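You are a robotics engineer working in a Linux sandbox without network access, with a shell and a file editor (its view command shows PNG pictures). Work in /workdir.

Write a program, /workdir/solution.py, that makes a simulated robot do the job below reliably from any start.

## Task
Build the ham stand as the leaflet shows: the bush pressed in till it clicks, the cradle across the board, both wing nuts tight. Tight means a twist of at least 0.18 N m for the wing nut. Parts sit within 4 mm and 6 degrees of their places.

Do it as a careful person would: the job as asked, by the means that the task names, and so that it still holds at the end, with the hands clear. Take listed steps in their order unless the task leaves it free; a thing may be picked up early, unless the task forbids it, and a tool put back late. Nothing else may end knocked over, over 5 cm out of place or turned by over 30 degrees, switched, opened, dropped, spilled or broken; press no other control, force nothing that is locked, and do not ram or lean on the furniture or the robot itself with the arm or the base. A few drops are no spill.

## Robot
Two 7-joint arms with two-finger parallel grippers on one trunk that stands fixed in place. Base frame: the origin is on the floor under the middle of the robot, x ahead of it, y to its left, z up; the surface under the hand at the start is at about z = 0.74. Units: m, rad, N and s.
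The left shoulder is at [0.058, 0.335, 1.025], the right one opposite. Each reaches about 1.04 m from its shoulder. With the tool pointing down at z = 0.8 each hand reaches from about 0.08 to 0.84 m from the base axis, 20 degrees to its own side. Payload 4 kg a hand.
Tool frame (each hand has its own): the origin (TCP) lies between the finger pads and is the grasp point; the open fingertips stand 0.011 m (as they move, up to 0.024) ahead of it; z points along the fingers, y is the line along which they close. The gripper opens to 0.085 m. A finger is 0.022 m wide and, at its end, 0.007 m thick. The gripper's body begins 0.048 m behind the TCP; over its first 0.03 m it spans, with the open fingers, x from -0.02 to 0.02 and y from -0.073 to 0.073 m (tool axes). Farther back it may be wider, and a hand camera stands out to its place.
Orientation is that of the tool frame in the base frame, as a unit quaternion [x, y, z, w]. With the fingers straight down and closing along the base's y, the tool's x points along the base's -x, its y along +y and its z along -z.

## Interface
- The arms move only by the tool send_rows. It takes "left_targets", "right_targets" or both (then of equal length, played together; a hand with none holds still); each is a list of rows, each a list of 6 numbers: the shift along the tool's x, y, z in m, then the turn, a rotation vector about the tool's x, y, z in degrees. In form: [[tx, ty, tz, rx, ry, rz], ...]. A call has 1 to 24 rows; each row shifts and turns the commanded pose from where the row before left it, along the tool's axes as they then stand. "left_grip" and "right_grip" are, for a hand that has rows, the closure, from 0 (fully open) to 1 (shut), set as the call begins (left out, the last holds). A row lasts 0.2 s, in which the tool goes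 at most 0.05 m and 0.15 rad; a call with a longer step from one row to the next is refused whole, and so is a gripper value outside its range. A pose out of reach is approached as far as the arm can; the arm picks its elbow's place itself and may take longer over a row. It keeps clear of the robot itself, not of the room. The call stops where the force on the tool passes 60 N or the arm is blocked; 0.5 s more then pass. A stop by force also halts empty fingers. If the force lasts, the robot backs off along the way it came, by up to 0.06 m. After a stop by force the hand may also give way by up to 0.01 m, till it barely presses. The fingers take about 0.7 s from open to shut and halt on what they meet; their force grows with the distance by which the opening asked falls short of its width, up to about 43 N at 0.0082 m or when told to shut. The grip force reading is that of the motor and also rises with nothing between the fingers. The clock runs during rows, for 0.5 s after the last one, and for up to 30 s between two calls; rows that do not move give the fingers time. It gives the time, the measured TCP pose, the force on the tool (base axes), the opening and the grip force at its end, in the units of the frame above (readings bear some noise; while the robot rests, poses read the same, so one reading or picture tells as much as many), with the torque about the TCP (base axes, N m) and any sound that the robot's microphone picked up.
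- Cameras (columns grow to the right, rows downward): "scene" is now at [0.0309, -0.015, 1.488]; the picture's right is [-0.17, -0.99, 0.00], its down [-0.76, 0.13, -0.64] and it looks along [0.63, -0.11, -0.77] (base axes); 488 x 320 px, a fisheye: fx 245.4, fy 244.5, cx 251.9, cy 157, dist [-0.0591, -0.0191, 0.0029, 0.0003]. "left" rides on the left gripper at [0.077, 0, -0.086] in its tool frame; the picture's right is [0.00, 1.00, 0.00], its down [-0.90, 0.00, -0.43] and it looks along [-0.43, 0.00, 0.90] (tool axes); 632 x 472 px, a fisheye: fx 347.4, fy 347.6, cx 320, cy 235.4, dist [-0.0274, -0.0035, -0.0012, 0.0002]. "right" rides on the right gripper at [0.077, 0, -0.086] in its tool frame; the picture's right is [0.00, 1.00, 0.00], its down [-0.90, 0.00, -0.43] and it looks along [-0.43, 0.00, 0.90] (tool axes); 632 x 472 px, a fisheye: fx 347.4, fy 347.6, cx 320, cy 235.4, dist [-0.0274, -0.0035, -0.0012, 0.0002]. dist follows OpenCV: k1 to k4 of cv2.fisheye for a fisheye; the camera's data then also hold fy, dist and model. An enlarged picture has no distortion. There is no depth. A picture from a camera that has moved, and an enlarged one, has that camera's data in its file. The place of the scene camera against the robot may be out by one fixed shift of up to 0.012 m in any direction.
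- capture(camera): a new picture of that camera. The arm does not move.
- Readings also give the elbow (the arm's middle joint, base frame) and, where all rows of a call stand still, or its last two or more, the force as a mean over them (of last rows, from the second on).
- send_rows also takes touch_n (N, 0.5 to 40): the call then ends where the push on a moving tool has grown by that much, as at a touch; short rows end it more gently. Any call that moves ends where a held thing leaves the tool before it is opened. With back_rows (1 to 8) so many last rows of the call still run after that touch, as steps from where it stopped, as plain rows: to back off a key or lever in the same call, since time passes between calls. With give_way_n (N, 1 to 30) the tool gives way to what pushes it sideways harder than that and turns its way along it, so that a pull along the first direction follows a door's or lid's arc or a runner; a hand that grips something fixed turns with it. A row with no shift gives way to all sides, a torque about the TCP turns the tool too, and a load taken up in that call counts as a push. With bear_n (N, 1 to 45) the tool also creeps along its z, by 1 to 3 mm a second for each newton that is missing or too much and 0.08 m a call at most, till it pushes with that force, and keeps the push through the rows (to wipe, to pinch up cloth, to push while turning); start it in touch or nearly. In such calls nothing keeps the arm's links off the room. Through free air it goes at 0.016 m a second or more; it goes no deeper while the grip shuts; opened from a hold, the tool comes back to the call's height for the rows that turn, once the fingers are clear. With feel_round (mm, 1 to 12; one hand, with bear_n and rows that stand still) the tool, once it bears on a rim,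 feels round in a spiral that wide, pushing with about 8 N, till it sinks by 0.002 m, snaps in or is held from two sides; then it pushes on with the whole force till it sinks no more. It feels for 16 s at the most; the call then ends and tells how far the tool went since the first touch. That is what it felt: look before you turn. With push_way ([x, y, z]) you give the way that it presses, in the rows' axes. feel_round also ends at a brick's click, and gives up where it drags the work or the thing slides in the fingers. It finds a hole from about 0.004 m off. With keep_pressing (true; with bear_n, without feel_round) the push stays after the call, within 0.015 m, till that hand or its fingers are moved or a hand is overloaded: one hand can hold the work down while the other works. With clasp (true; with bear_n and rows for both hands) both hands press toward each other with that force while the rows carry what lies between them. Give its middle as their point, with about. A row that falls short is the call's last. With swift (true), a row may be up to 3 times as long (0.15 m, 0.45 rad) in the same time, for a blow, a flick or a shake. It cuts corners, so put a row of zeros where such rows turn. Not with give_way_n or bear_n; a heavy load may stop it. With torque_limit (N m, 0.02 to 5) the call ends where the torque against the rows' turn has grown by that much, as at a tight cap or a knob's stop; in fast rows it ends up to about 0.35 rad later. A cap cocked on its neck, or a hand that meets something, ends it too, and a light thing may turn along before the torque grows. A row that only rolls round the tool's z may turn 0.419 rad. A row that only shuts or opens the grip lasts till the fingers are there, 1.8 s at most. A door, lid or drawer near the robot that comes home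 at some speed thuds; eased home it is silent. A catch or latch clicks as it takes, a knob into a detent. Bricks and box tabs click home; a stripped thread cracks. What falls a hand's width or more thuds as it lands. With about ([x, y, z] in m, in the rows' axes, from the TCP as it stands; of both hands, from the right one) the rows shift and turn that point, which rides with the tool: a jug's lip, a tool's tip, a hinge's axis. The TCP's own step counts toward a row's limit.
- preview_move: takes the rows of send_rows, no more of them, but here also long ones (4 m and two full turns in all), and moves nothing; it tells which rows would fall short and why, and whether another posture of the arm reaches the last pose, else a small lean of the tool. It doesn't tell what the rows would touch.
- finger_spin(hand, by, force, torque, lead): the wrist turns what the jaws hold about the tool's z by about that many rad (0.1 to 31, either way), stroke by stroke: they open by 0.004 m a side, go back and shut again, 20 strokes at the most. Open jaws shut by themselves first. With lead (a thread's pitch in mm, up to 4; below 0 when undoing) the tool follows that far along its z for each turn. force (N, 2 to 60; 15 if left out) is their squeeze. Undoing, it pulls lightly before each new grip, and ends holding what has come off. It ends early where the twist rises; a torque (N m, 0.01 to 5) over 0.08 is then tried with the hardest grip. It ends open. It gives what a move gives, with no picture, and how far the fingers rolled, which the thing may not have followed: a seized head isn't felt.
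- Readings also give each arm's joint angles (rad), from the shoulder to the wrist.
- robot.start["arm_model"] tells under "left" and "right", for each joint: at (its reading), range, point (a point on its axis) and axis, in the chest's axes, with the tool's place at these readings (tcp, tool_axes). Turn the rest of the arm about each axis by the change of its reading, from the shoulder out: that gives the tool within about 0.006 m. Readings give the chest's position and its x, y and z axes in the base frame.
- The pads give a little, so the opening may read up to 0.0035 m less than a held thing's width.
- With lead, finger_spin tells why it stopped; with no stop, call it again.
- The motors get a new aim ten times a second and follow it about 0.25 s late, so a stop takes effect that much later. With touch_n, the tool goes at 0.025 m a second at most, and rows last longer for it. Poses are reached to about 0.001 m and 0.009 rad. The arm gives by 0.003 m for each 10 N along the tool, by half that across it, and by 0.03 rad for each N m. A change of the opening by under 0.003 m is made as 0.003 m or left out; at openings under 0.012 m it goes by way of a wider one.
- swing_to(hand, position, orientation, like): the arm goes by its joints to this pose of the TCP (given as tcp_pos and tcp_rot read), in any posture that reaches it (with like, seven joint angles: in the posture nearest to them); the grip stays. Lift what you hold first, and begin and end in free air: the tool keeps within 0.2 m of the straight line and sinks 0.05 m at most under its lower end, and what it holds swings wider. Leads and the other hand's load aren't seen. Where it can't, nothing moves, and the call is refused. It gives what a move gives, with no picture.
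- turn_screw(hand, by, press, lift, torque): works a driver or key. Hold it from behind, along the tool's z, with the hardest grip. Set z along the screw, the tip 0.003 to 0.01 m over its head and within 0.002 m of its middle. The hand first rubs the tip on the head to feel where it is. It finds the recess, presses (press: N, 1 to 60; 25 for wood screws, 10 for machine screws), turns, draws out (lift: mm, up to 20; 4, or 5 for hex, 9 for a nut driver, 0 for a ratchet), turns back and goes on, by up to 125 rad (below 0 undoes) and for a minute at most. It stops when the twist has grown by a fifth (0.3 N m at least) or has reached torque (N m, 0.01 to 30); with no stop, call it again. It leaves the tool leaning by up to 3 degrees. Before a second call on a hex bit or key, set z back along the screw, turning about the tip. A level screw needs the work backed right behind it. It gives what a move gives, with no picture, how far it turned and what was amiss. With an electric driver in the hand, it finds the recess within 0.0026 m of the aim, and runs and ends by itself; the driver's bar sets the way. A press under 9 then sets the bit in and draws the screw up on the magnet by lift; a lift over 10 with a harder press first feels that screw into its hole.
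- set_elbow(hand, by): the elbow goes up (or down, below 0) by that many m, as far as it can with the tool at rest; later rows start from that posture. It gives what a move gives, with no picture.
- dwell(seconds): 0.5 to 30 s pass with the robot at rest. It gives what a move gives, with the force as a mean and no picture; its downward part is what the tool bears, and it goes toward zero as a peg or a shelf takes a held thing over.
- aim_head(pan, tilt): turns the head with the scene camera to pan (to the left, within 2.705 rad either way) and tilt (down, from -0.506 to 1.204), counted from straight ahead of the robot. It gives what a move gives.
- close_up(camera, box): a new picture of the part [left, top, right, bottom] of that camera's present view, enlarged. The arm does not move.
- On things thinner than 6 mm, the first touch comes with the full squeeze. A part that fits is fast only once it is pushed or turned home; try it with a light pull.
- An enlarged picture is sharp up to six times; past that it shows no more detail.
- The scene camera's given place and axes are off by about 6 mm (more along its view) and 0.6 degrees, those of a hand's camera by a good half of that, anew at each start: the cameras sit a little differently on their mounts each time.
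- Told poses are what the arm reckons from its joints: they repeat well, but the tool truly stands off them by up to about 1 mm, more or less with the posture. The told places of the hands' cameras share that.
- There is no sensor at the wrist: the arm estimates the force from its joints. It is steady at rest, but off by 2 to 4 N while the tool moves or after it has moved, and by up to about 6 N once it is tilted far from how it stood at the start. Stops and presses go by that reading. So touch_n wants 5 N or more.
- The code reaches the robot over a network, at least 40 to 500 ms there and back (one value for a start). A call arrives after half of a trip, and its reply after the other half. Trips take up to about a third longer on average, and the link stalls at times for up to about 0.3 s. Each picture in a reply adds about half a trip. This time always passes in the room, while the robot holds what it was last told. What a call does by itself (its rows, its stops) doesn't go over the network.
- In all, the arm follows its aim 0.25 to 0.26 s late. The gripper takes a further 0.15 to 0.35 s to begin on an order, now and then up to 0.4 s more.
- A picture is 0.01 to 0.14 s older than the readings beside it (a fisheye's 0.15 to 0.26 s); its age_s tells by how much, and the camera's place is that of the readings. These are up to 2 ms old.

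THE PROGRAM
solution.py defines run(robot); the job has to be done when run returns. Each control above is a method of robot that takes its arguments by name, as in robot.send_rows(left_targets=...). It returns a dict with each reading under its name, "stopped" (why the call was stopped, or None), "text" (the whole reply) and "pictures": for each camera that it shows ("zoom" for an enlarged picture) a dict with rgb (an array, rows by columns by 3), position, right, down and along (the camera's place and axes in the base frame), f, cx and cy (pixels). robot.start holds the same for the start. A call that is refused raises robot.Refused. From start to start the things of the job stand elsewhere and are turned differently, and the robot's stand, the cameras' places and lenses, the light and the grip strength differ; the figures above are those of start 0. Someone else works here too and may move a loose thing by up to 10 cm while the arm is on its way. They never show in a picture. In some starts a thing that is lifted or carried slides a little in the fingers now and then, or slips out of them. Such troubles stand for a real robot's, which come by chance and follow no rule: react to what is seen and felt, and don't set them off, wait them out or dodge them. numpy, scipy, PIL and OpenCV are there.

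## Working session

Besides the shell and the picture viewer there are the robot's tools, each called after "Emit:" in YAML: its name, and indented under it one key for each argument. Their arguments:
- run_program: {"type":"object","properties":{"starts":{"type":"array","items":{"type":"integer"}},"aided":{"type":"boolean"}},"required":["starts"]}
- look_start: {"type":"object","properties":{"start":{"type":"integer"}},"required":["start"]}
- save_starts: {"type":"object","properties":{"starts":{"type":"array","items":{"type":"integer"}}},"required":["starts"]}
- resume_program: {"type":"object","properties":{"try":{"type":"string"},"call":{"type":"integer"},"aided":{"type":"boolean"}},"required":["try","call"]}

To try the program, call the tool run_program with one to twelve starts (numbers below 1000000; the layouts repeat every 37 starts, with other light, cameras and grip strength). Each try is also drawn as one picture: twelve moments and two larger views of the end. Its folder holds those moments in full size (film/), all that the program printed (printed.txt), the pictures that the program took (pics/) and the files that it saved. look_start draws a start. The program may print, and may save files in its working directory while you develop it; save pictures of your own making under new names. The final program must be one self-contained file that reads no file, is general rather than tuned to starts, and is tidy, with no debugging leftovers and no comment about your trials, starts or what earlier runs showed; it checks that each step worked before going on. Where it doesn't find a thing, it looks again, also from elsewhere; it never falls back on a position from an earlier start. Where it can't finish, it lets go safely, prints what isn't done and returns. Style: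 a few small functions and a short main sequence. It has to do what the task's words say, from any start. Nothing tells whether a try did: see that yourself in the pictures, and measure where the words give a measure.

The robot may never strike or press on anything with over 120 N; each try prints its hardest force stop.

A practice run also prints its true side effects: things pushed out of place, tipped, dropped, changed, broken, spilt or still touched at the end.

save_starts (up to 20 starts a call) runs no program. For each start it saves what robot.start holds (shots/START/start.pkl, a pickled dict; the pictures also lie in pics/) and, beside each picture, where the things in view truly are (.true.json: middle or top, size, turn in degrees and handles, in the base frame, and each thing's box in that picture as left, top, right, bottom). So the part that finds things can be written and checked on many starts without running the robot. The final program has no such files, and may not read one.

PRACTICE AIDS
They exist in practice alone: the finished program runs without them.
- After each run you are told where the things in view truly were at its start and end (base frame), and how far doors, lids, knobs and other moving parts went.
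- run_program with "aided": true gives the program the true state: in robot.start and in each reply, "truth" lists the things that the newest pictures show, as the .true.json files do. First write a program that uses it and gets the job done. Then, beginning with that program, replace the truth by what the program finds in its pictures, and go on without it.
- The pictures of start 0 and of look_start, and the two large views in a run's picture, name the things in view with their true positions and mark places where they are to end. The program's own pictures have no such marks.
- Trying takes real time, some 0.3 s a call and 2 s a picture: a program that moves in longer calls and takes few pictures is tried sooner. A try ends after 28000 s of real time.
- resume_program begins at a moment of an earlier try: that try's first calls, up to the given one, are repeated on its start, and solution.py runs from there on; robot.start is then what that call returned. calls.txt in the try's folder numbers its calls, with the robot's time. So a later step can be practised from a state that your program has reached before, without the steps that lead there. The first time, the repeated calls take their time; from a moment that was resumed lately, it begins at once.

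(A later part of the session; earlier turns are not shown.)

```bash
cd /workdir; cat src/e_hand.py src/f_plan.py src/g_bench.py
```

```text
# ---------------------------------------------------------------- the things on the table

TABLE = 0.74


class Thing:
    """A thing of some kind at a pose; a part also has a seat on the board and the parts that bear it there."""

    def __init__(self, kind, seat=None, bearers=(), pose=None):
        self.kind, self.seat, self.bearers, self.pose = kind, seat, bearers, pose
        self.fitted = False

    @property
    def middle(self):
        return carry(self.pose, self.kind.solid.middle)

    @property
    def shapes(self):
        return [] if self.pose is None else [(self.kind.solid, self.pose)]


class Relief:
    """The height of whatever stands on the table, to the millimetre."""

    CORNER, SHAPE = np.array([0.1, -0.9]), (1200, 1800)

    def __init__(self, things):
        shapes = [shape for thing in things for shape in thing.shapes]
        self.blockers = [(solid, T) for solid, T in shapes if solid is not TRAY.solid]
        points = np.vstack([np.zeros((0, 3))] + [carry(T, solid.skin) for solid, T in shapes])
        points = points[np.argsort(points[:, 2])]
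        self.maps = {0: np.full(self.SHAPE, TABLE, np.float32)}
        self.maps[0][self.cells(points)] = np.maximum(points[:, 2], TABLE)

    def cells(self, points):
        return tuple(np.clip((points[..., i] - self.CORNER[i]) / MM, 0, self.SHAPE[i] - 1).astype(np.int32) for i in (0, 1))

    def height(self, points, margin=1):
        """The greatest height within a margin (mm) of each point."""
        if margin not in self.maps:
            self.maps[margin] = cv2.dilate(self.maps[0], np.ones((2 * margin + 1,) * 2, np.uint8))
        return self.maps[margin][self.cells(points)]

    def room(self, poses, points, margin):
        """For each pose, how far the points that it carries stay above everything within the margin."""
        points = carry(poses.astype(np.float32), points.astype(np.float32))
        return (points[..., 2] - self.height(points, margin)).min(-1)


class Trouble(Exception):
    """A step did not go as it should."""


# ---------------------------------------------------------------- hands

CAMERA = shift(0.077, 0, -0.086) @ turn("y", -25.56) @ turn("z", 90)
DOWN = turn("y", 180)
Station = namedtuple("Station", "pose angles toll")


def backed(T, distance):
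    return T @ shift(z=-distance)


class Hand:
    """One arm with its gripper and camera. It keeps its measured pose and what it holds."""

    def __init__(self, robot, name):
        self.robot, self.name, start = robot, name, robot.start
        chest = shift(*start["chest position"])
        chest[:3, :3] = np.array(start["chest axes"]).T
        self.arm, self.lens, self.mount = Arm(start["arm_model"][name], chest), start["pictures"][name], CAMERA
        self.side = np.sign(self.arm.shoulder[1])
        self.home = shift(*self.arm.shoulder + [0.36, 0.1 * self.side, 0.06]) @ turn("z", 180) @ DOWN
        self.load, self.in_hand, self.heard, self.refusals = None, None, "", []
        self.stand, self.drift = self.home, np.eye(4)
        self.note(start)

    @property
    def fingers(self):
        return fingers(round(self.width / MM))

    @property
    def shapes(self):
        return [(self.fingers, self.pose), (BODY, self.pose)]

    def note(self, reply):
        """Takes in the readings."""
        rot, place, self.angles, self.width, self.force = (np.array(reply[f"{self.name}_{key}"]) for key in (
            "tcp_rot", "tcp_pos", "joint angles", "width", "wrist_force"))
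        self.pose, self.reply = twist(np.r_[place, Rotation.from_quat(rot).as_rotvec()]), reply
        self.heard += "".join(line for line in reply["text"].splitlines() if line.startswith("heard"))
        if self.load:
            self.load.pose = self.pose @ self.in_hand

    def hold(self, pose):
        """Notes where the load is."""
        self.in_hand, self.load.pose = inv(self.pose) @ pose, pose

    def reached(self, T):
        return not self.reply["stopped"] and norm(spot(T) - spot(self.pose)) < 15 * MM

    def send(self, rows, **options):
        options[self.name + "_targets"] = np.c_[np.array(rows)[:, :3], np.degrees(np.array(rows)[:, 3:])].tolist()
        self.note(self.robot.send_rows(**options))

    def glide(self, *poses, pace=30 * MM, **options):
        """Goes straight from pose to pose, by so much a row; gives whether it got there."""
        path = [self.pose]
        for A, B in zip((self.pose, *poses), poses):
            count = int(max(norm(spot(B) - spot(A)) / pace, swivel(A, B) / 7)) + 1
            path += [between(A, B, (step + 1) / count) for step in range(count)]
        for first in range(0, len(path) - 1, 24):
            leg = path[first:first + 25]
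            self.send([untwist(inv(a) @ b) for a, b in zip(leg, leg[1:])], **options)
            if not self.reached(leg[-1]):
                return False
        return True

    def go(self, *poses, **options):
        if not self.glide(*poses, **options):
            raise Trouble(f"the {self.name} arm was held up")

    def open(self, opening):
        """Sets the opening, in millimetres."""
        if abs(self.width / MM - opening) > 1.5 or not opening:
            self.send([np.zeros(6)], **{self.name + "_grip": float(max(0, 1 - opening / 85.3))})

    def settle(self):
        self.note(self.robot.dwell(seconds=0.5))

    def hull(self):
        """Points on the hand and its load, in the tool frame."""
        load = carry(self.in_hand, self.load.kind.solid.points[::4]) if self.load else np.zeros((0, 3))
        return np.vstack([self.fingers.points[::2], BODY_SKIN, load])

    def can_glide(self, A, B, relief, near, least=-np.inf):
        """Whether the straight way is in reach and no tighter than its ends, of which the last has some room."""
        path = np.array([between(A, B, part) for part in np.linspace(0, 1, 12)])
        room = relief.room(path, self.hull(), 3)
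        angles, cost = self.arm.posture(path[:0:-1], near)
        free = room[-1] > least and room.min() >= min(room[[0, -1]].min(), 5 * MM) - 1e-4
        return free and np.isfinite(cost) and np.abs(angles - near).max() < 1.5

    def can_swing(self, first, last, relief):
        part = np.linspace(0, 1, 40)[:, None]
        path, a, b = self.arm.tool_pose(first.angles + part * (last.angles - first.angles)), spot(first.pose), spot(last.pose)
        path[:, :3, 3] += (1 - part) * (a - spot(path[0])) + part * (b - spot(path[-1]))
        stray, sinks = norm(spot(path) - a - part * (b - a), axis=1).max(), min(a[2], b[2]) - path[:, 2, 3].min()
        return stray < 0.19 and sinks < 0.045 and relief.room(path, self.hull(), 20).min() > 20 * MM

    def withdrawn(self, T, height):
        """The pose raised, and drawn towards the shoulder as far as the arm's length asks."""
        way = spot(backed(raised(T, height), self.arm.lengths[2])) - self.arm.shoulder
        excess = norm(way[:2]) - np.sqrt(max(0.71 ** 2 - way[2] ** 2, 0))
        return shift(*-way[:2] / norm(way[:2]) * np.clip(excess, 0, height), height) @ T

    @cached_property
    def stations(self):
        """Easy postures high over the table, to swing by."""
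        places = self.arm.shoulder + np.array([[0.3, 0.08, -0.05], [0.32, -0.1, -0.05]]) * [1, self.side, 1]
        trunks = self.arm.postures(np.array([at(place, DOWN) for place in places]))[0][:, 2, :4]
        wrists = [(0, 1.3), (0, 0.6), *product((-1.5, 1.5), (-1, -0.45, 0.45, 1))]
        angles = np.array([np.r_[trunk, wrist, roll] for trunk, wrist, roll in product(trunks, wrists, (-2, 0, 2))])
        return [Station(T, q, 0) for T, q in zip(self.arm.tool_pose(angles), angles)]

    def exits(self, T, angles, relief, toll=0):
        """Stations a straight way off a pose, with room to swing."""
        poses = [self.withdrawn(backed(T, back), up) for back, up in product((0, 0.05), (0, 0.03, 0.07, 0.12, 0.18, 0.25))]
        return [Station(P, self.arm.posture([P], angles)[0] if i else angles, toll + 0.8 * bool(i) + 7 * norm(spot(P) - spot(T)))
                for i, (P, room) in enumerate(zip(poses, relief.room(np.array(poses), self.hull(), 20)))
                if room > 21 * MM and (not i or self.can_glide(T, P, relief, angles))]

    def route(self, starts, goals, relief):
        """The quickest chain of swings from a start to a goal, as its stations; empty where there is none."""
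        def time(a, b):
            return 2 + 3 * np.abs(a.angles - b.angles).max() + b.toll

        stations = goals + self.stations + starts
        ahead = [0] * len(goals) + [min(time(a, goal) for goal in goals) for a in stations[len(goals):]]
        heap, done = [(a.toll, a.toll, [i]) for i, a in enumerate(starts, len(stations) - len(starts))], set()
        for _ in range(1500):
            if not heap:
                break
            _, spent, way = heapq.heappop(heap)
            leg = [stations[i] for i in way[-2:]]
            if way[-1] in done or len(leg) > 1 and (self.refused(*leg) or not self.can_swing(*leg, relief)):
                continue
            if way[-1] < len(goals):
                return [stations[i] for i in way]
            done.add(way[-1])
            for i, b in enumerate(goals + self.stations):
                heapq.heappush(heap, (spent + time(leg[-1], b) + ahead[i], spent + time(leg[-1], b), way + [i]))
        return []

    def refused(self, a, b):
        return any(np.abs(np.r_[a.angles, b.angles] - swing).max() < 0.3 for swing in self.refusals)

    def travel(self, T, relief, then=()):
        """Goes through free air to a pose, in a posture that also suits those that follow; gives whether it could."""
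        self.stand, self.drift = T, np.eye(4)
        for _ in range(5):
            postures = self.arm.choices([T, *then], self.angles)
            if postures and np.abs(postures[0][0] - self.angles).max() < 0.7 and self.can_glide(self.pose, T, relief, self.angles):
                self.go(T)
                return True
            goals = [goal for angles, cost in postures for goal in self.exits(T, angles, relief, 3 * cost)]
            way = self.route(self.exits(self.pose, self.angles, relief), goals, relief) if goals else []
            trace("route", len(way), len(goals))
            if not way:
                trace("noway", len(goals), len(postures))
                return False
            self.approach(way[0].pose)
            if all(self.swing(station) for station in way[1:]):
                self.approach(T)
                return True
        return False

    def approach(self, T):
        if norm(spot(T) - spot(self.pose)) > 3 * MM:
            self.go(T)

    def reach(self, T, relief, then=()):
        if not self.travel(T, relief, then):
            raise Trouble(f"the {self.name} arm finds no free way")

    def park(self, relief):
        """Goes aside with the fingers down, turned as the wrist likes it."""
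        poses = np.array([self.home @ turn("z", yaw) for yaw in range(0, 360, 30)])
        angles, cost = self.arm.postures(poses)
        self.reach(poses[(cost + np.abs(angles - self.angles).max(2)).min(1).argmin()], relief)

    def swing(self, station):
        """Goes to a station by the joints; gives whether the robot took the order."""
        try:
            self.note(self.robot.swing_to(hand=self.name, position=spot(station.pose).tolist(), like=station.angles.tolist(),
                                          orientation=Rotation.from_matrix(station.pose[:3, :3]).as_quat().tolist()))
        except self.robot.Refused:
            self.refusals.append(np.r_[self.angles, station.angles])
            return False
        if not self.reached(station.pose):
            raise Trouble(f"the {self.name} arm was held up")
        return True

    def view(self, points, blockers=(), widest=330):
        """An enlarged picture round some points, in which the fingers and other shapes may be in the way."""
        self.settle()
        picture = close_up(self.robot, self.name, self.lens, carry(inv(self.pose @ self.mount), points), widest)
        self.pose = at(spot(self.pose), camera_pose(picture) @ inv(CAMERA))
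        return View(picture, self.drift @ self.pose @ self.mount, [(self.fingers, self.pose), (PALM, self.pose), *blockers])

    def calibrate(self):
        """Finds how the camera sits on the hand from where it sees the finger pads."""
        views, pads = [], []
        for opening in (21, 76):
            self.open(opening)
            self.settle()
            pads.append(pad_sides(self.width / MM))
            corners = carry(inv(CAMERA), pads[-1].points)
            views.append(View(close_up(self.robot, self.name, self.lens, corners, 330, 30), np.eye(4)))
        T, match, _ = fit(views, pads, inv(CAMERA), freedom(3, 0.3))
        if match > 0.6:
            self.mount = inv(T)
        return match


def camera_pose(picture):
    T = shift(*picture["position"])
    T[:3, :3] = Rotation.from_matrix(np.array([picture[axis] for axis in ("right", "down", "along")]).T).as_matrix()
    return T


def close_up(robot, camera, lens, points, widest, border=12):
    """The camera's enlarged picture round points that are given in its own frame."""
    aside = norm(points[:, :2], axis=1, keepdims=True) + 1e-9
    off_axis = np.arctan2(aside, points[:, 2:])
    pixels = lens["f"] * points[:, :2] / aside * off_axis * (1 + lens["dist"][0] * off_axis ** 2) + [lens["cx"], lens["cy"]]
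    size = np.array(lens["rgb"].shape[1::-1])
    low, high = np.clip(pixels.min(0), 0, size), np.clip(pixels.max(0), 0, size)
    side = np.clip((high - low).max() + 2 * border, size[0] / 6, min(widest, size[1]))
    corner = np.clip((low + high - side) / 2, 0, size - side)
    return robot.close_up(camera=camera, box=np.r_[corner, corner + side].astype(int).tolist())["pictures"]["zoom"]


# ---------------------------------------------------------------- choosing grips

STANDOFF, LIFT = 50 * MM, 35 * MM


def clearance(relief, tools, width):
    """What it costs in nearness to other things to open, come in and close at these tool poses (inf: a collision)."""
    points = np.vstack([fingers(opening).points for opening in (width, opening_for(width))])
    points = points[(points[:, 2] > 0) | (np.arange(len(points)) % 3 == 0)]
    cost = np.full(len(tools), np.inf)
    free = np.flatnonzero(relief.room(tools, points[::9], 1) > MM)
    for hull, margin, least in ((BODY_SKIN, 9, 7 * MM), (points, 1, MM)):
        for distance in (0, STANDOFF):
            free = free[relief.room(backed(tools[free], distance), hull, margin) > least]
    cost[free] = np.clip(1 - relief.room(tools[free], points, 3) / (3.5 * MM), 0, 1) * 1.5
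    return cost


def grip_costs(hand, kind, twins, relief, rise, lean=50):
    """How awkward each grip is for a hand with the part at a pose, and the twin of the pose that makes it so."""
    grips, widths, dislike = kind.grips
    tools = twins[:, None] @ grips
    tilt = np.degrees(np.arccos(np.clip(-tools[..., 2, 2], -1, 1)))
    cost = (tilt / lean) ** 2
    wrist = spot(backed(tools, hand.arm.lengths[2]))
    cost[(tilt > 95) | (norm(wrist - hand.arm.shoulder, axis=-1) > 0.75) | (wrist[..., 0] < 0.24)] = np.inf
    for width in np.unique(widths):
        some = np.isfinite(cost) & (widths == width)
        cost[some] += clearance(relief, tools[some], width)
    some = np.isfinite(cost)
    stages = (tools[some], raised(tools[some], rise), backed(tools[some], STANDOFF))
    cost[some] += np.max([hand.arm.postures(stage)[1] for stage in stages], 0).min(1)
    return cost.min(0) + dislike, twins[cost.argmin(0)]


def plan(hands, thing, seat, stops, relief, shunned):
    """The next move of a part on the cheapest way to its seat, directly or by stops on the table.

    Gives the hand, the grip's number, the part's pose as that grip counts it, the pose to put it in
    and whether that is the seat.
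    """
    kind = thing.kind

    def table(pose, *more):
        costs, twins = zip(*(grip_costs(hand, kind, pose, relief, *more) for hand in hands))
        return np.array(costs), np.array(twins)

    (taking, sources), ends = table(thing.pose @ kind.twins, LIFT), [table(seat @ kind.seatings, kind.rise, kind.lean)]
    for hand, grip in shunned:
        taking[hands.index(hand), grip] += 4
    if (taking + ends[0][0]).min() > 9:
        ends += [table(stop @ kind.twins, LIFT) for stop in stops]
    putting = np.array([costs for costs, _ in ends])
    left = np.r_[0, np.full(len(ends) - 1, np.inf)]
    for _ in range(3):
        onward = (putting + left[:, None, None]).min(0)
        left[1:] = (putting[1:] + onward).min((1, 2)) + 5
    total = taking + putting + left[:, None, None]
    if not np.isfinite(total.min()):
        raise Trouble(f"no hand can bring the {kind.name} to its place")
    end, h, grip = np.unravel_index(total.argmin(), total.shape)
    return hands[h], grip, sources[h, grip], ends[end][1][h, grip], end == 0


def stops_for(kind, board, relief):
    """Free places in front of the board to put a part down in, in every way that it can lie."""
    sides = np.clip([0.03, -0.04, 0.1], board.pose[1, 3] - 0.13, board.pose[1, 3] + 0.13)
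    stops = [shift(board.pose[0, 3] - 0.15, y, TABLE) @ lay for y in sides for lay in kind.lays(30)]
    room = relief.room(np.array(stops), kind.solid.points[::4], 15)
    return [stop for stop, free in zip(stops, room > -0.5 * MM) if free]


# ---------------------------------------------------------------- the bench

def parts_in_order():
    """The parts in the leaflet's order, each with its seat on the board and the places on other parts that bear it."""
    def place(x, y, z, yaw=0):
        return shift(x * MM, y * MM, z * MM) @ turn("z", yaw)

    bush = Thing(BUSH, place(0, -125, -14))
    uprights = [Thing(UPRIGHT, place(42, 135, -16, 180)), Thing(UPRIGHT, place(-42, 135, -16))]
    grooves = [(upright, np.array([5, 0, 156]) * MM) for upright in uprights]
    studs = [(upright, np.array([-3, 0, 232]) * MM) for upright in uprights]
    return [Thing(DISH, place(0, 10, -6.5)), bush, Thing(CRADLE, place(0, -125, -8), [(bush, 23 * MM * UP)]), *uprights,
            Thing(BRACE, place(0, 135, 80), grooves), Thing(SADDLE, place(0, 135, 140), studs),
            *(Thing(SLEEVE, place(x, 135, 166), [stud]) for x, stud in zip((45, -45), studs)),
            Thing(BAR, place(0, 135, 196), studs),
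            *(Thing(NUT, place(x, 135, 204), [stud]) for x, stud in zip((45, -45), studs))]


class Bench:
    """The robot's hands and all that it knows to be on the table."""

    def __init__(self, robot):
        self.robot, self.hands = robot, [Hand(robot, "left"), Hand(robot, "right")]
        self.board, self.trays, self.parts = Thing(BOARD), [Thing(TRAY), Thing(TRAY)], parts_in_order()
        self.leaflet, self.holder = Thing(LEAFLET), Thing(HOLDER)
        self.things = [self.board, *self.trays, self.leaflet, self.holder, *self.parts]

    def relief(self, *left_out):
        """The relief of all things and hands but some; a hand's load is left out with it."""
        left_out += tuple(hand.load for hand in self.hands if hand in left_out)
        return Relief([thing for thing in self.things + self.hands if thing not in left_out])

    def other(self, hand):
        return self.hands[hand is self.hands[0]]

    def shift_board(self, pose):
        for part in self.parts:
            if part.fitted:
                part.pose = pose @ inv(self.board.pose) @ part.pose
        self.board.pose = pose

    def make_way(self, hand):
        """Takes the other hand aside."""
        other = self.other(hand)
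        if norm(spot(other.pose) - spot(other.home)) > 0.02:
            other.park(self.relief(other))
```

```bash
cd /workdir; cat src/h_skills.py src/i_survey.py; cat exp/dev.py exp/r1.py exp/n1.py; cat tools/res.sh tools/b.sh tools/lg.sh
```

```text
# ---------------------------------------------------------------- looking closely

FROM_ABOVE = [(0, 0.3, 0), (12, 0.3, 0.4), (24, 0.3, 1.4), (36, 0.3, 3.2)]
FROM_ASIDE = [(55, 0.24, 0), (67, 0.24, 0.2), (45, 0.29, 0.8), (58, 0.3, 0.8), (70, 0.3, 1), (35, 0.34, 2)]


def vantage(bench, hands, points, stands):
    """Brings the handiest camera to a free view of some points; gives its hand, or None where none gets there.

    A stand is a tilt from straight above, a distance and how little it is liked.
    """
    relief, poses, dislikes, choices = bench.relief(*hands), [], [], []
    for (tilt, distance, dislike), bearing in product(stands, range(0, 360, 20)):
        eye = shift(*points.mean(0)) @ turn("z", bearing) @ turn("x", tilt) @ DOWN @ shift(z=-distance)
        blind = np.mean([hidden(thinned(points, 40), carry(eye, [side, 0, 0]), relief.blockers) for side in (-0.06, 0.06)])
        poses += [eye @ turn("z", roll) @ turn("y", 13) @ shift(*-spot(CAMERA)) for roll in range(0, 360, 30)]
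        dislikes += [dislike + 12 * blind] * 12
    poses = np.array(poses)
    hull = np.vstack([fingers(85).points[::4], BODY_SKIN])
    room = [relief.room(raised(poses @ shift(y=side), 10 * MM), hull, 20) for side in (-0.06, 0, 0.06)]
    dislikes = np.where(room[1] > 35 * MM, dislikes + 2 * np.sum(np.less(room, 20 * MM), 0), np.inf) + 4 * np.abs(poses[:, 2, 1])
    for hand in hands:
        angles, cost = hand.arm.postures(poses)
        cost = (cost + 0.4 * np.abs(angles - hand.angles).max(2)).min(1) + dislikes
        if len(hands) == 1:
            cost[((poses @ CAMERA)[:, 1, 3] - points[:, 1].mean()) * hand.side < 0.1] = np.inf
        choices += [(cost[i], hand, poses[i]) for i in np.argsort(cost)[:4] if np.isfinite(cost[i])]
    for cost, hand, T in sorted(choices, key=lambda choice: choice[0]):
        trace("vantage", hand.name, cost, spot(T @ CAMERA) - points.mean(0), T[:3, 0])
        if len(hands) > 1:
            bench.make_way(hand)
        hand.open(85)
        if hand.travel(T, bench.relief(hand)):
            return hand
    return None


def look(hand, points, relief, views=()):
    """Makes up a pair of pictures of some points, from either side of the hand's stand."""
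    views, step = list(views), max(35 * MM, 0.25 * norm(spot(hand.stand @ hand.mount) - points.mean(0)))
    first = 1 if carry(inv(hand.stand), spot(hand.pose))[1] > -step / 2 else -1
    for side, up in ((1, 10), (-1, 10), (1, 35), (-1, 35), (-0.7, 0), (0.7, 0), (0, 0), (0, 40)):
        T = hand.withdrawn(hand.stand @ shift(y=first * side * step), up * MM)
        apart = all(norm(spot(T @ hand.mount) - spot(view.pose)) > 0.68 * step for view in views)
        if len(views) < 2 and apart and hand.can_glide(hand.pose, T, relief, hand.angles, 6 * MM):
            hand.approach(T)
            views.append(hand.view(points, relief.blockers))
    return views or [hand.view(points, relief.blockers)]


def measure(views, kind, guess, relief, play):
    """Fits a part that lies about there to some views: level on the ground, else level, else in any way."""
    pivot = guess[:3, :3] @ kind.solid.middle
    level = min((levelled(guess, rest @ twin) for rest in kind.rests for twin in kind.twins), key=lambda L: swivel(L, guess))
    level = shift(*carry(guess, kind.solid.middle) - carry(level, kind.solid.middle)) @ level
    ray = carry(guess, kind.solid.middle) - np.mean([spot(view.pose) for view in views], 0)
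    lowered = shift(*-hover(kind, level, relief) * ray / min(ray[2], -0.5 * norm(ray))) @ level
    ways = [(lowered, (play, play, 0.3), (0.05, 0.05, play), 0), (level, (play, play, 4), (0.05, 0.05, play), 0.04),
            (guess, play, 2 * play, 0.22)]
    best, lead = None, -1
    for start, mm, degrees, doubt in ways:
        if lead < 0.97 - doubt:
            found = fit(views, kind.solid, start, freedom(mm, degrees, pivot=pivot))
            if found[1] - doubt > lead:
                best, lead = found, found[1] - doubt
    trace("measure", views, kind.solid, *best[:2], guess)
    return best


def identify(views, kind, guess, relief):
    """Measures a part in the way round that the views speak for."""
    return max((measure(views, kind, pose, relief, 3) for pose in kind.lookalikes(guess)), key=lambda found: found[2])


def hover(kind, T, relief):
    """How far the foot of a part is over the ground."""
    points = carry(T, kind.solid.skin)
    foot = points[points[:, 2] < points[:, 2].min() + 2 * MM]
    return foot[:, 2].min() - np.percentile(relief.height(foot), 30)


def examine(bench, hand, thing):
    """Measures from close by where a part is; gives whether it was about where it was thought to be."""
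    views = look(hand, carry(thing.pose, thing.kind.solid.points), bench.relief(hand))
    T, match, _ = measure(views, thing.kind, thing.pose, bench.relief(thing, *bench.hands), 4)
    if match > SEEN:
        thing.pose = T
    return match > SEEN


def levelled(T, rest):
    """The orientation nearest to T's in which a thing lies the same way up as in a rest."""
    up = T[:3, :3] @ rest[2, :3]
    return at(spot(T), turn(np.cross(up, UP) + 1e-12, angle(up, UP)) @ T)


SEEN = 0.55


def find_load(hand, views, blur):
    """Finds a hand's load in some views, where it was gripped or where it has slid to."""
    kind, guess = hand.load.kind, hand.pose @ hand.in_hand
    gripped, slid = (fit(views, kind.solid, guess, freedom(np.hypot((mm, 0.3, mm), blur), (0.4, degrees, 0.4), hand.pose,
                                                           spot(hand.pose) - spot(guess)), tries)
                     for mm, degrees, tries in ((1, 1.2, 3), (4, 8, 6)))
    best = slid if slid.evidence > gripped.evidence + 0.1 * abs(gripped.evidence) + 3 else gripped
    trace("load", views, kind.solid, *best[:2], guess, gripped[1:], slid[1:])
    if best.match < SEEN:
        raise Trouble(f"the {kind.name} is not in the fingers as it was")
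    return best.pose


def check_load(hand):
    """Measures with its own camera how the part sits in a hand."""
    points = carry(hand.load.pose, hand.load.kind.solid.points)
    hand.hold(find_load(hand, [hand.view(points[points[:, 2] < hand.pose[2, 3] + 20 * MM], widest=420)], 0.3))


# ---------------------------------------------------------------- taking and putting

def pick(bench, hand, thing, grip):
    """Comes over a part, looks where it lies, grips and lifts it; gives whether the grip still suited."""
    G, width = (column[grip] for column in thing.kind.grips[:2])
    bench.make_way(hand)
    hand.open(opening_for(width))
    T, relief = thing.pose @ G, bench.relief(hand, thing)
    hand.reach(backed(T, STANDOFF), bench.relief(hand), [T, raised(T, LIFT)])
    if not examine(bench, hand, thing):
        raise Trouble(f"the {thing.kind.name} is not where it was")
    T = thing.pose @ G
    lifts = [h for h in (0, 0.5 * MM, MM, 1.5 * MM) if np.isfinite(clearance(relief, raised(T, h)[None], width)[0])]
    if not lifts:
        return False
    T = raised(T, lifts[0])
    hand.reach(backed(T, 25 * MM), bench.relief(hand), [T])
    hand.go(T, pace=5 * MM, touch_n=9)
    hand.open(0)
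    if not width - 5 < hand.width / MM < width + 2:
        hand.open(opening_for(width))
        hand.go(backed(T, STANDOFF))
        raise Trouble(f"the fingers missed the {thing.kind.name}")
    off = untwist(inv(hand.pose) @ thing.pose @ G) * [1, 0, 1, 0, 1, 0]
    hand.load, hand.in_hand = thing, twist(off) @ inv(G)
    hand.go(raised(hand.pose, LIFT), pace=12 * MM)
    return True


def release(hand):
    hand.load = None
    hand.open(opening_for(round(hand.width / MM) + 1))
    hand.go(backed(hand.pose, STANDOFF), pace=15 * MM)


def lower(hand, level, force, pace=2 * MM):
    """Lowers the load straight down to a level or till it is borne; gives how far over that level it stays."""
    hand.glide(raised(hand.pose, level - hand.load.pose[2, 3]), pace=pace, touch_n=force)
    return hand.load.pose[2, 3] - level


def set_down(bench, hand, pose):
    T = pose @ inv(hand.in_hand)
    hand.reach(raised(T, LIFT), bench.relief(hand), [T, backed(T, STANDOFF)])
    check_load(hand)
    hand.go(raised(pose @ inv(hand.in_hand), 4 * MM), pace=12 * MM)
    lower(hand, pose[2, 3] - 1.5 * MM, 6)
    release(hand)


# ---------------------------------------------------------------- fitting

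def lower_part(kind):
    return kind.solid.points[kind.solid.points[:, 2] < 70 * MM]


def find_seat(bench, thing, views):
    """Measures the board, or the parts that are to bear this one, and gives the seat's pose."""
    board = bench.board
    if not thing.bearers:
        tie = freedom((5, 5, 1.5), (0.05, 0.05, 1.5), pivot=board.pose[:3, :3] @ spot(thing.seat))
        T, match, _ = fit(views, BOARD.solid, board.pose, tie)
        trace("board", views, board.kind.solid, T, match, board.pose)
        if match < SEEN:
            raise Trouble("the board is not where it was")
        bench.shift_board(at([*spot(T)[:2], board.pose[2, 3]], levelled(T, STANDING)))
        return T @ thing.seat
    for bearer, mark in thing.bearers:
        tie = freedom((3, 3, 1.5), 0.7, pivot=bearer.pose[:3, :3] @ mark)
        T, match, _ = fit(views, bearer.kind.solid, bearer.pose, tie)
        trace("bearer", views, bearer.kind.solid, T, match, bearer.pose)
        if match < SEEN:
            raise Trouble(f"the {bearer.kind.name} is not where it was")
        bearer.pose = T
    seen = np.array([carry(bearer.pose, mark) for bearer, mark in thing.bearers])
    drawn = np.array([carry(board.pose @ bearer.seat, mark) for bearer, mark in thing.bearers])
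    trace("span", norm(seen[-1] - seen[0]) / MM, (seen - drawn) / MM)
    yaw = heading(seen[-1] - seen[0]) - heading(drawn[-1] - drawn[0])
    return shift(*seen.mean(0)) @ turn("z", yaw) @ shift(*-drawn.mean(0)) @ board.pose @ thing.seat


def sight(bench, hand):
    """Has the free hand measure the load and its seat in the same pictures; gives the seat's pose."""
    thing, eye = hand.load, bench.other(hand)
    seat, foot = bench.board.pose @ thing.seat, lower_part(thing.kind)
    points = np.vstack([carry(thing.pose, foot), carry(raised(seat, thing.kind.depth / 2), foot)])
    if not vantage(bench, [eye], points, FROM_ASIDE):
        raise Trouble(f"no camera gets to see the place of the {thing.kind.name}")
    views = look(eye, np.vstack([points, square(spot(seat), 35 * MM)]), bench.relief(eye))
    T = find_load(hand, views, 1.8)
    eye.drift = shift(*spot(hand.pose) - spot(T @ inv(hand.in_hand)))
    hand.hold(eye.drift @ T)
    for view in views:
        view.pose = eye.drift @ view.pose
    return find_seat(bench, thing, views)


def square(centre, half):
    return centre + np.array(list(product((-half, half), (-half, half), (0,))))


def poise(hand, pose):
    """Brings the load to a pose, and again from a little above while its foot is off to the side."""
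    T = pose @ inv(hand.in_hand)
    hand.glide(raised(T, max(hand.pose[2, 3] - T[2, 3], 0) + 2 * MM), T, pace=5 * MM, touch_n=12)
    for _ in range(3):
        miss = spot(pose) - spot(hand.load.pose)
        trace("poise", six(inv(pose) @ hand.load.pose))
        if norm(miss[:2]) < 0.4 * MM or hand.reply["stopped"]:
            return
        T = shift(*0.6 * miss) @ hand.pose
        hand.go(raised(T, 3 * MM), T, pace=2 * MM)


def peck(hand, seat, tries):
    """Lowers the load into the mouth of its seat, each time where that most likely is after the misses so far."""
    spots = spot(seat) + np.array(list(product(np.arange(-2.4, 2.5, 0.15), np.arange(-2.4, 2.5, 0.15), [0]))) * MM
    likely = 1 / (1 + (norm(spots - spot(seat), axis=1) / (0.8 * MM)) ** 2)
    mouth = seat[2, 3] + hand.load.kind.depth
    for _ in range(tries):
        poise(hand, at(np.r_[spots[likely.argmax(), :2], mouth + 2.5 * MM], seat))
        left = lower(hand, mouth - 7 * MM, 6)
        trace("peck", (spots[likely.argmax()] - spot(seat)) / MM, six(inv(seat) @ hand.load.pose), hand.force, hand.reply["stopped"])
        if left < 3.5 * MM:
            return True
        likely *= 1 - 0.7 * np.exp(-(norm((spots - spot(hand.load.pose))[:, :2], axis=1) / (0.6 * MM)) ** 3)
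        hand.go(raised(hand.pose, 5 * MM))
    return False


def insert(bench, hand, twin):
    """Brings the load down into its seat and gives the seat's pose."""
    kind = hand.load.kind
    for tries in (4, 10, 16):
        check_load(hand)
        seat = sight(bench, hand) @ twin
        if peck(hand, seat, tries):
            if kind.depth > 15 * MM:
                lower(hand, seat[2, 3] + 4 * MM, 14, 5 * MM)
                trace("slide", six(inv(seat) @ hand.load.pose), hand.force, hand.reply["stopped"])
            lower(hand, seat[2, 3] - 3 * MM, 9)
            trace("down", six(inv(seat) @ hand.load.pose), hand.force, hand.reply["stopped"])
            return seat
        hand.go(raised(seat @ inv(hand.in_hand), kind.rise))
    raise Trouble(f"the {kind.name} does not go in")


def press_home(bench, hand, bush):
    """Presses on the bush with the shut fingertips, harder each time, till it snaps in."""
    hand.open(0)
    tips = carry(at(np.zeros(3), hand.pose), fingers(0).points)
    low = tips[tips[:, 2] < tips[:, 2].min() + MM]
    T = at(carry(bush.pose, [0, 0, BUSH.solid.high[2]]) - np.r_[low[:, :2].mean(0), low[:, 2].min()], hand.pose)
    hand.reach(raised(T, 8 * MM), bench.relief(hand))
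    hand.glide(raised(T, -3 * MM), pace=2 * MM, touch_n=6)
    for force in (15, 25, 35, 45):
        if "snap" not in hand.heard:
            hand.send(np.zeros((10, 6)), bear_n=force, push_way=(-UP @ T[:3, :3]).tolist())
            trace("press", force, (spot(hand.pose) - spot(T)) / MM, hand.force, hand.reply["stopped"])
    hand.glide(raised(hand.pose, STANDOFF))
    trace("after", (spot(hand.pose) - spot(T)) / MM)
    if "snap" not in hand.heard:
        raise Trouble("the bush does not click")


def seat_part(bench, hand, thing, pose):
    kind, twin, eye = thing.kind, inv(bench.board.pose @ thing.seat) @ pose, bench.other(hand)
    T = pose @ inv(hand.in_hand)
    hand.reach(raised(T, kind.rise), bench.relief(hand), [T, backed(T, STANDOFF)])
    hand.heard = ""
    seat = insert(bench, hand, twin)
    if kind is NUT:
        screw_on(bench, hand, seat)
    release(hand)
    if kind is BUSH:
        press_home(bench, hand, thing)
    seat, thing.pose = seat @ inv(twin), thing.pose @ inv(twin)
    views = look(eye, carry(seat, kind.solid.points), bench.relief(eye))
    T, match, _ = fit(views, kind.solid, thing.pose, freedom((1.5, 1.5, 5), 1))
    trace("seated", views, kind.solid, T, match, seat)
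    if match < SEEN:
        raise Trouble(f"the {kind.name} is not in its seat")
    thing.pose, thing.fitted = T, True


def fit_part(bench, thing):
    for _ in range(8):
        relief = bench.relief(thing, *bench.hands)
        seat, stops = bench.board.pose @ thing.seat, stops_for(thing.kind, bench.board, relief)
        hand, grip, thing.pose, goal, last = plan(bench.hands, thing, seat, stops, relief, [])
        trace("plan", thing.kind.name, hand.name, thing.kind.grips[1][grip], grip, last, angle((goal @ thing.kind.grips[0][grip])[:3, 2], -UP))
        try:
            picked = pick(bench, hand, thing, grip)
        except Trouble as trouble:
            trace("TROUBLE", trouble)
            where, thing.pose = thing.middle, None
            find_parts(bench, [thing], [where])
            continue
        if picked:
            if last:
                return seat_part(bench, hand, thing, goal)
            set_down(bench, hand, goal)


# ---------------------------------------------------------------- finding things

def head_view(robot, points):
    """The scene camera's enlarged picture round some points."""
    lens = robot.capture(camera="scene")["pictures"]["scene"]
    eye = camera_pose(lens)
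    return View(close_up(robot, "scene", lens, carry(inv(eye), points), 300, 0), eye)


def find_big(robot, kind, places):
    """Looks for a big thing with the scene camera, at one place after another; gives its pose or None."""
    for x, y in places:
        centre = np.array([x, y, TABLE])
        robot.aim_head(pan=float(np.arctan2(y, x) / 2), tilt=0.7 if kind is LEAFLET else 0.85)
        view = head_view(robot, np.vstack([square(centre, 0.3), centre + UP * (0.35 if kind is LEAFLET else 0)]))
        worth, T = spy(Chart(view, centre, 0.2 + kind.solid.size / 2, 3 * MM), kind, kind.lays(4), 6, 8)[0]
        trace("big", [view], kind.solid, T, worth, T)
        if worth > 0.5:
            ray = carry(T, kind.solid.middle) - spot(view.pose)
            return shift(*ray / ray[2] * (kind.rests[0][2, 3] + TABLE - T[2, 3])) @ levelled(T, STANDING)
    return None


def find_furniture(bench):
    """Finds the board, the trays at its ends and the leaflet behind it."""
    bench.board.pose = find_big(bench.robot, BOARD, [(0.65, 0.07), (0.65, -0.15), (0.65, 0.25), (0.5, 0), (0.8, 0)])
    if bench.board.pose is None:
        raise Trouble("the board is not to be seen")
    x, y = spot(bench.board.pose)[:2]
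    for tray, side in zip(bench.trays, (0.33, -0.33)):
        tray.pose = find_big(bench.robot, TRAY, [(x - 0.05, y + side), (x - 0.05, y + 1.4 * side)])
    bench.leaflet.pose = find_big(bench.robot, LEAFLET, [(x + 0.25, y + side) for side in (0, 0.2, -0.2)])


def covered(view, points, things):
    """What share of some points the view shows on top of things that are known already."""
    mask = np.zeros(view.rgb.shape[:2], np.uint8)
    for thing in things:
        pixels = view.pixels(carry(thing.pose, thing.kind.solid.skin))
        mask[tuple(pixels[view.shows(pixels)].astype(int).T[::-1])] = 1
    return view.sample(cv2.dilate(mask, np.ones((3, 3), np.uint8)), view.pixels(points)[None]).mean()


def refit_flat(hand, thing, view):
    """Betters the pose of the board or a tray from a wide view."""
    T, match, _ = fit([view], thing.kind.solid, thing.pose, freedom((10, 10, 0.01), (0.002, 0.002, 2)))
    trace("flat", [view], thing.kind.solid, T, match, thing.pose)
    return T if match > SEEN else thing.pose


def confirm(hand, kind, guess, relief):
    """Makes sure of a sighting in a closer picture and in one from aside; gives the pose or None."""
    points = carry(guess, kind.solid.points)
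    views = [hand.view(points, relief.blockers)]
    T, match, _ = identify(views, kind, guess, relief)
    trace("cand", kind.name, match, views[0].tint(kind, T), carry(T, kind.solid.middle) / MM)
    if match < SURE or views[0].tint(kind, T) < 0.4:
        return None
    views = look(hand, points, relief, views)
    T, match, _ = identify(views, kind, T, relief)
    trace("ground", match, hover(kind, T, relief) / MM)
    return T if match > SURE and -5 * MM < hover(kind, T, relief) < 15 * MM else None


SURE = 0.65


def survey(bench, hand, centre, wanted):
    """Looks for the wanted things round a place, the big ones first."""
    view = hand.view(square(centre, 0.2), widest=420)
    for tray in bench.trays:
        if tray.pose is not None and norm(spot(tray.pose) - centre) < 0.05:
            tray.pose = refit_flat(hand, tray, view)
    chart = Chart(view, centre, 0.27, 1.2 * MM)
    on_board = norm((carry(inv(bench.board.pose), centre) / [0.22, 0.3, 1])[:2]) < 1
    for kind in sorted({thing.kind for thing in wanted}, key=lambda kind: -kind.solid.size):
        lays = [raised(T, height * MM) for T in kind.lays(np.clip(0.4 / kind.solid.size, 3, 15))
                for height in (6, 27)[:1 + on_board]]
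        doubts = 0
        for worth, guess in spy(chart, kind, lays, 10, 3):
            missing = [thing for thing in wanted if thing.kind is kind and thing.pose is None]
            known = [thing for thing in bench.parts + [bench.holder] if thing.pose is not None]
            if not missing or worth < 0.5 or doubts == 3:
                break
            if covered(view, kind.top(guess), known) < 0.4:
                trace("worth", worth)
                missing[0].pose = confirm(hand, kind, guess, bench.relief(hand))
                doubts += missing[0].pose is None


def find_parts(bench, wanted, places):
    """Looks for things at some places, and then all over the table, the nearest places first."""
    middle = spot(bench.board.pose)
    grid = [middle + [x, y, 0] for x, y in product((-0.15, 0.02, 0.19), np.arange(-0.6, 0.7, 0.2))]
    grid.sort(key=lambda point: min(norm(point - place) for place in places[-1:]))
    for place in places + grid:
        if all(thing.pose is not None for thing in wanted if thing.seat is not None):
            return
        centre = np.r_[place[:2], TABLE]
        hand = vantage(bench, bench.hands, square(centre + 30 * MM * UP, 0.08), FROM_ABOVE)
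        if hand:
            survey(bench, hand, centre, [thing for thing in wanted if thing.pose is None])


# ================= development harness (never in the final program)
import pickle, os, time, traceback
np.set_printoptions(suppress=True, linewidth=160, precision=2)
LOG = open('log.txt', 'w'); COUNT = [0, 0.0]; NPIC = [0]
def log(*a): print('[%d %.0fs]' % tuple(COUNT), *[('%.2f' % x if isinstance(x, float) else x) for x in a], file=LOG, flush=True)
def six(T):
    u = untwist(T); return np.round(np.r_[u[:3] * 1000, np.degrees(u[3:])], 2)
def trace(tag, *a):
    if a and isinstance(a[0], list) and a[0] and isinstance(a[0][0], View):
        views, solid, T, match, guess = a[:5]
        NPIC[0] += 1; ims = []
        for v in views:
            im = v.rgb.copy(); e = Edges(v, solid, T)
            for p, g in zip(e.origin, e.found(T)):
                cv2.circle(im, (int(p[0] * 16), int(p[1] * 16)), 18, (0, 255, 0) if g > .6 else (255, 0, 0), -1, cv2.LINE_AA, 4)
            ims.append(cv2.resize(im, (632, 632)))
        cv2.imwrite('v%03d_%s.jpg' % (NPIC[0], tag), np.hstack(ims)[..., ::-1])
        names = {id(k.solid): k.name for k in globals().values() if isinstance(k, Kind)}
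        pickle.dump(dict(tag=tag, kind=names.get(id(solid)), T=T, guess=guess, match=match, views=[dict(jpg=cv2.imencode('.png', v.rgb)[1], f=v.f, centre=v.centre, pose=v.pose,
            blockers=[(names.get(id(s), 'body' if s is PALM else 'BODY' if s is BODY else round(2 * (s.high[1] * 1000 - 36))), P) for s, P in v.blockers]) for v in views]), open('v%03d.pkl' % NPIC[0], 'wb'))
        m = solid.middle
        log('v%03d' % NPIC[0], tag, names.get(id(solid)), 'match %.2f' % match, 'moved', (carry(T, m) - carry(guess, m)) * 1000, six(T @ inv(guess))[3:], 'at', np.round(spot(T) * 1000, 1), *a[5:])
    else:
        log(tag, *a)
class Proxy:
    def __init__(s, robot): s.r = robot; s.start = robot.start; s.Refused = robot.Refused
    def __getattr__(s, name):
        def call(**k):
            try: r = getattr(s.r, name)(**k)
            except s.r.Refused as e:
                log('REFUSED', name, str(e)[:300]); raise
            COUNT[0] += 1; COUNT[1] = r.get('clock', COUNT[1])
            snd = [l for l in r['text'].split('\n') if 'sound' in l.lower() or 'heard' in l.lower()]
            if snd: log('   SOUND', snd)
            if r.get('stopped') and 'as much as was asked' not in r['stopped']: log('   STOP', name, r['stopped'])
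            return r
        return call
def save_state(bench, tag):
    hs = [dict(mount=h.mount, stand=h.stand, drift=h.drift, pose=h.pose, angles=h.angles, width=h.width, load=bench.parts.index(h.load) if h.load else None, in_hand=h.in_hand) for h in bench.hands]
    pickle.dump(dict(start=bench.first, count=list(COUNT), hands=hs, things=[(t.pose, t.fitted) for t in bench.things]), open('state_%d.pkl' % COUNT[0], 'wb'))
    log('STATE', tag)
def load_state(robot, path):
    st = pickle.load(open(path, 'rb')); now = robot.start; robot.start = st['start']
    bench = Bench(robot); bench.first = st['start']; COUNT[:] = st['count']
    now = robot.dwell(seconds=0.5)
    for h, s in zip(bench.hands, st['hands']):
        h.mount = s['mount']; h.stand = s.get('stand'); h.drift = s.get('drift', np.eye(4)); h.in_hand = s['in_hand']; h.load = None if s['load'] is None else bench.parts[s['load']]; h.note(now)
    for t, (p, f) in zip(bench.things, st['things']): t.pose, t.fitted = p, f
    return bench
RESUME = None
def screw_on(bench, hand, seat):
    save_state(bench, 'nut on stud'); raise Trouble('stop here')
def run(robot):
    robot = Proxy(robot)
    try:
        if RESUME: bench = load_state(robot, RESUME)
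        else:
            bench = Bench(robot); bench.first = robot.start
            for hand in bench.hands:
                hand.park(bench.relief(hand)); log('cal', hand.calibrate(), six(inv(CAMERA) @ hand.mount))
            find_furniture(bench)
            find_parts(bench, bench.parts + [bench.holder], [spot(t.pose) for t in bench.trays if t.pose is not None])
        for thing in bench.parts:
            if not thing.fitted:
                save_state(bench, thing.kind.name)
                fit_part(bench, thing)
    except Exception:
        log(traceback.format_exc())
def snap(eye, pts, tag):
    v = eye.view(pts); NPIC[0] += 1
    cv2.imwrite('v%03d_%s.jpg' % (NPIC[0], tag), cv2.resize(v.rgb, (632, 632))[..., ::-1]); log('v%03d' % NPIC[0], tag); return v
def report(hand, seat, tag):
    log(tag, six(inv(seat) @ hand.load.pose) if hand.load else six(inv(seat) @ hand.pose), 'F', hand.force, 'M', np.round(hand.reply[hand.name + '_moment'], 3).tolist(), 'w %.1f' % (hand.width / MM), hand.reply['stopped'])
def insert(bench, hand, twin):
    check_load(hand); seat = sight(bench, hand) @ twin; eye = bench.other(hand)
    poise(hand, raised(seat, 14.5 * MM)); save_state(bench, 'poised'); pickle.dump(seat, open('seat.pkl', 'wb'))
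    pts = square(spot(seat) + 15 * MM * UP, 0.02)
    report(hand, seat, 'poised'); snap(eye, pts, 'poised')
    lower(hand, seat[2, 3] + 3 * MM, 5, MM); report(hand, seat, 'down'); snap(eye, pts, 'down')
    for k in range(3):
        c = spot(hand.load.pose)
        hand.go(shift(*c) @ turn('z', -25) @ shift(*-c) @ hand.pose); report(hand, seat, 'turned')
        lower(hand, seat[2, 3] + 3 * MM, 5, MM); report(hand, seat, 'down')
    snap(eye, pts, 'turned'); save_state(bench, 'turned')
    release(hand); snap(eye, pts, 'released'); save_state(bench, 'released')
    raise Trouble('end')
def run(robot):
    robot = Proxy(robot)
    try:
        bench = load_state(robot, RESUME)
        a, b = bench.parts[-2:]
        if a.pose[2, 2] < 0.9: a.pose, b.pose = b.pose, a.pose
        fit_part(bench, a)
    except Exception:
        log(traceback.format_exc()[-300:])
#!/bin/bash
# res.sh RUN CALL [harness]: build solution.py resuming from a state (no args: from the start)
cd /workdir
if [ -n "$1" ] && [ "$1" != "-" ]; then d=$(ls -d /workdir/runs/$1* | tail -1); echo "RESUME='$d/state_$2.pkl'" > exp/_resume.py; else echo "RESUME=None" > exp/_resume.py; fi
tools/b.sh ${3:-exp/r1.py} exp/_resume.py
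#!/bin/bash
# b.sh extra...: sources + dev harness + extra
cd /workdir; cat src/[a-y]_*.py exp/dev.py "$@" > solution.py; python3 -m py_compile solution.py
#!/bin/bash
# lg.sh RUN [from-call]: short log
d=$(ls -d /workdir/runs/$1* | tail -1)
awk -v from=${2:-0} '{ if (match($0,/^\[[0-9]+/)) c=substr($0,2,RLENGTH-1)+0; if (c>=from) print }' $d/log.txt | sed 's/\(\.[0-9][0-9]\)[0-9]*/\1/g; s/  */ /g; s/stopped in row.*asked.*/touch/' | sed "s/np.float32//g; s/np.float64//g" | grep -v "poise\|route" | cut -c1-${3:-150}
```

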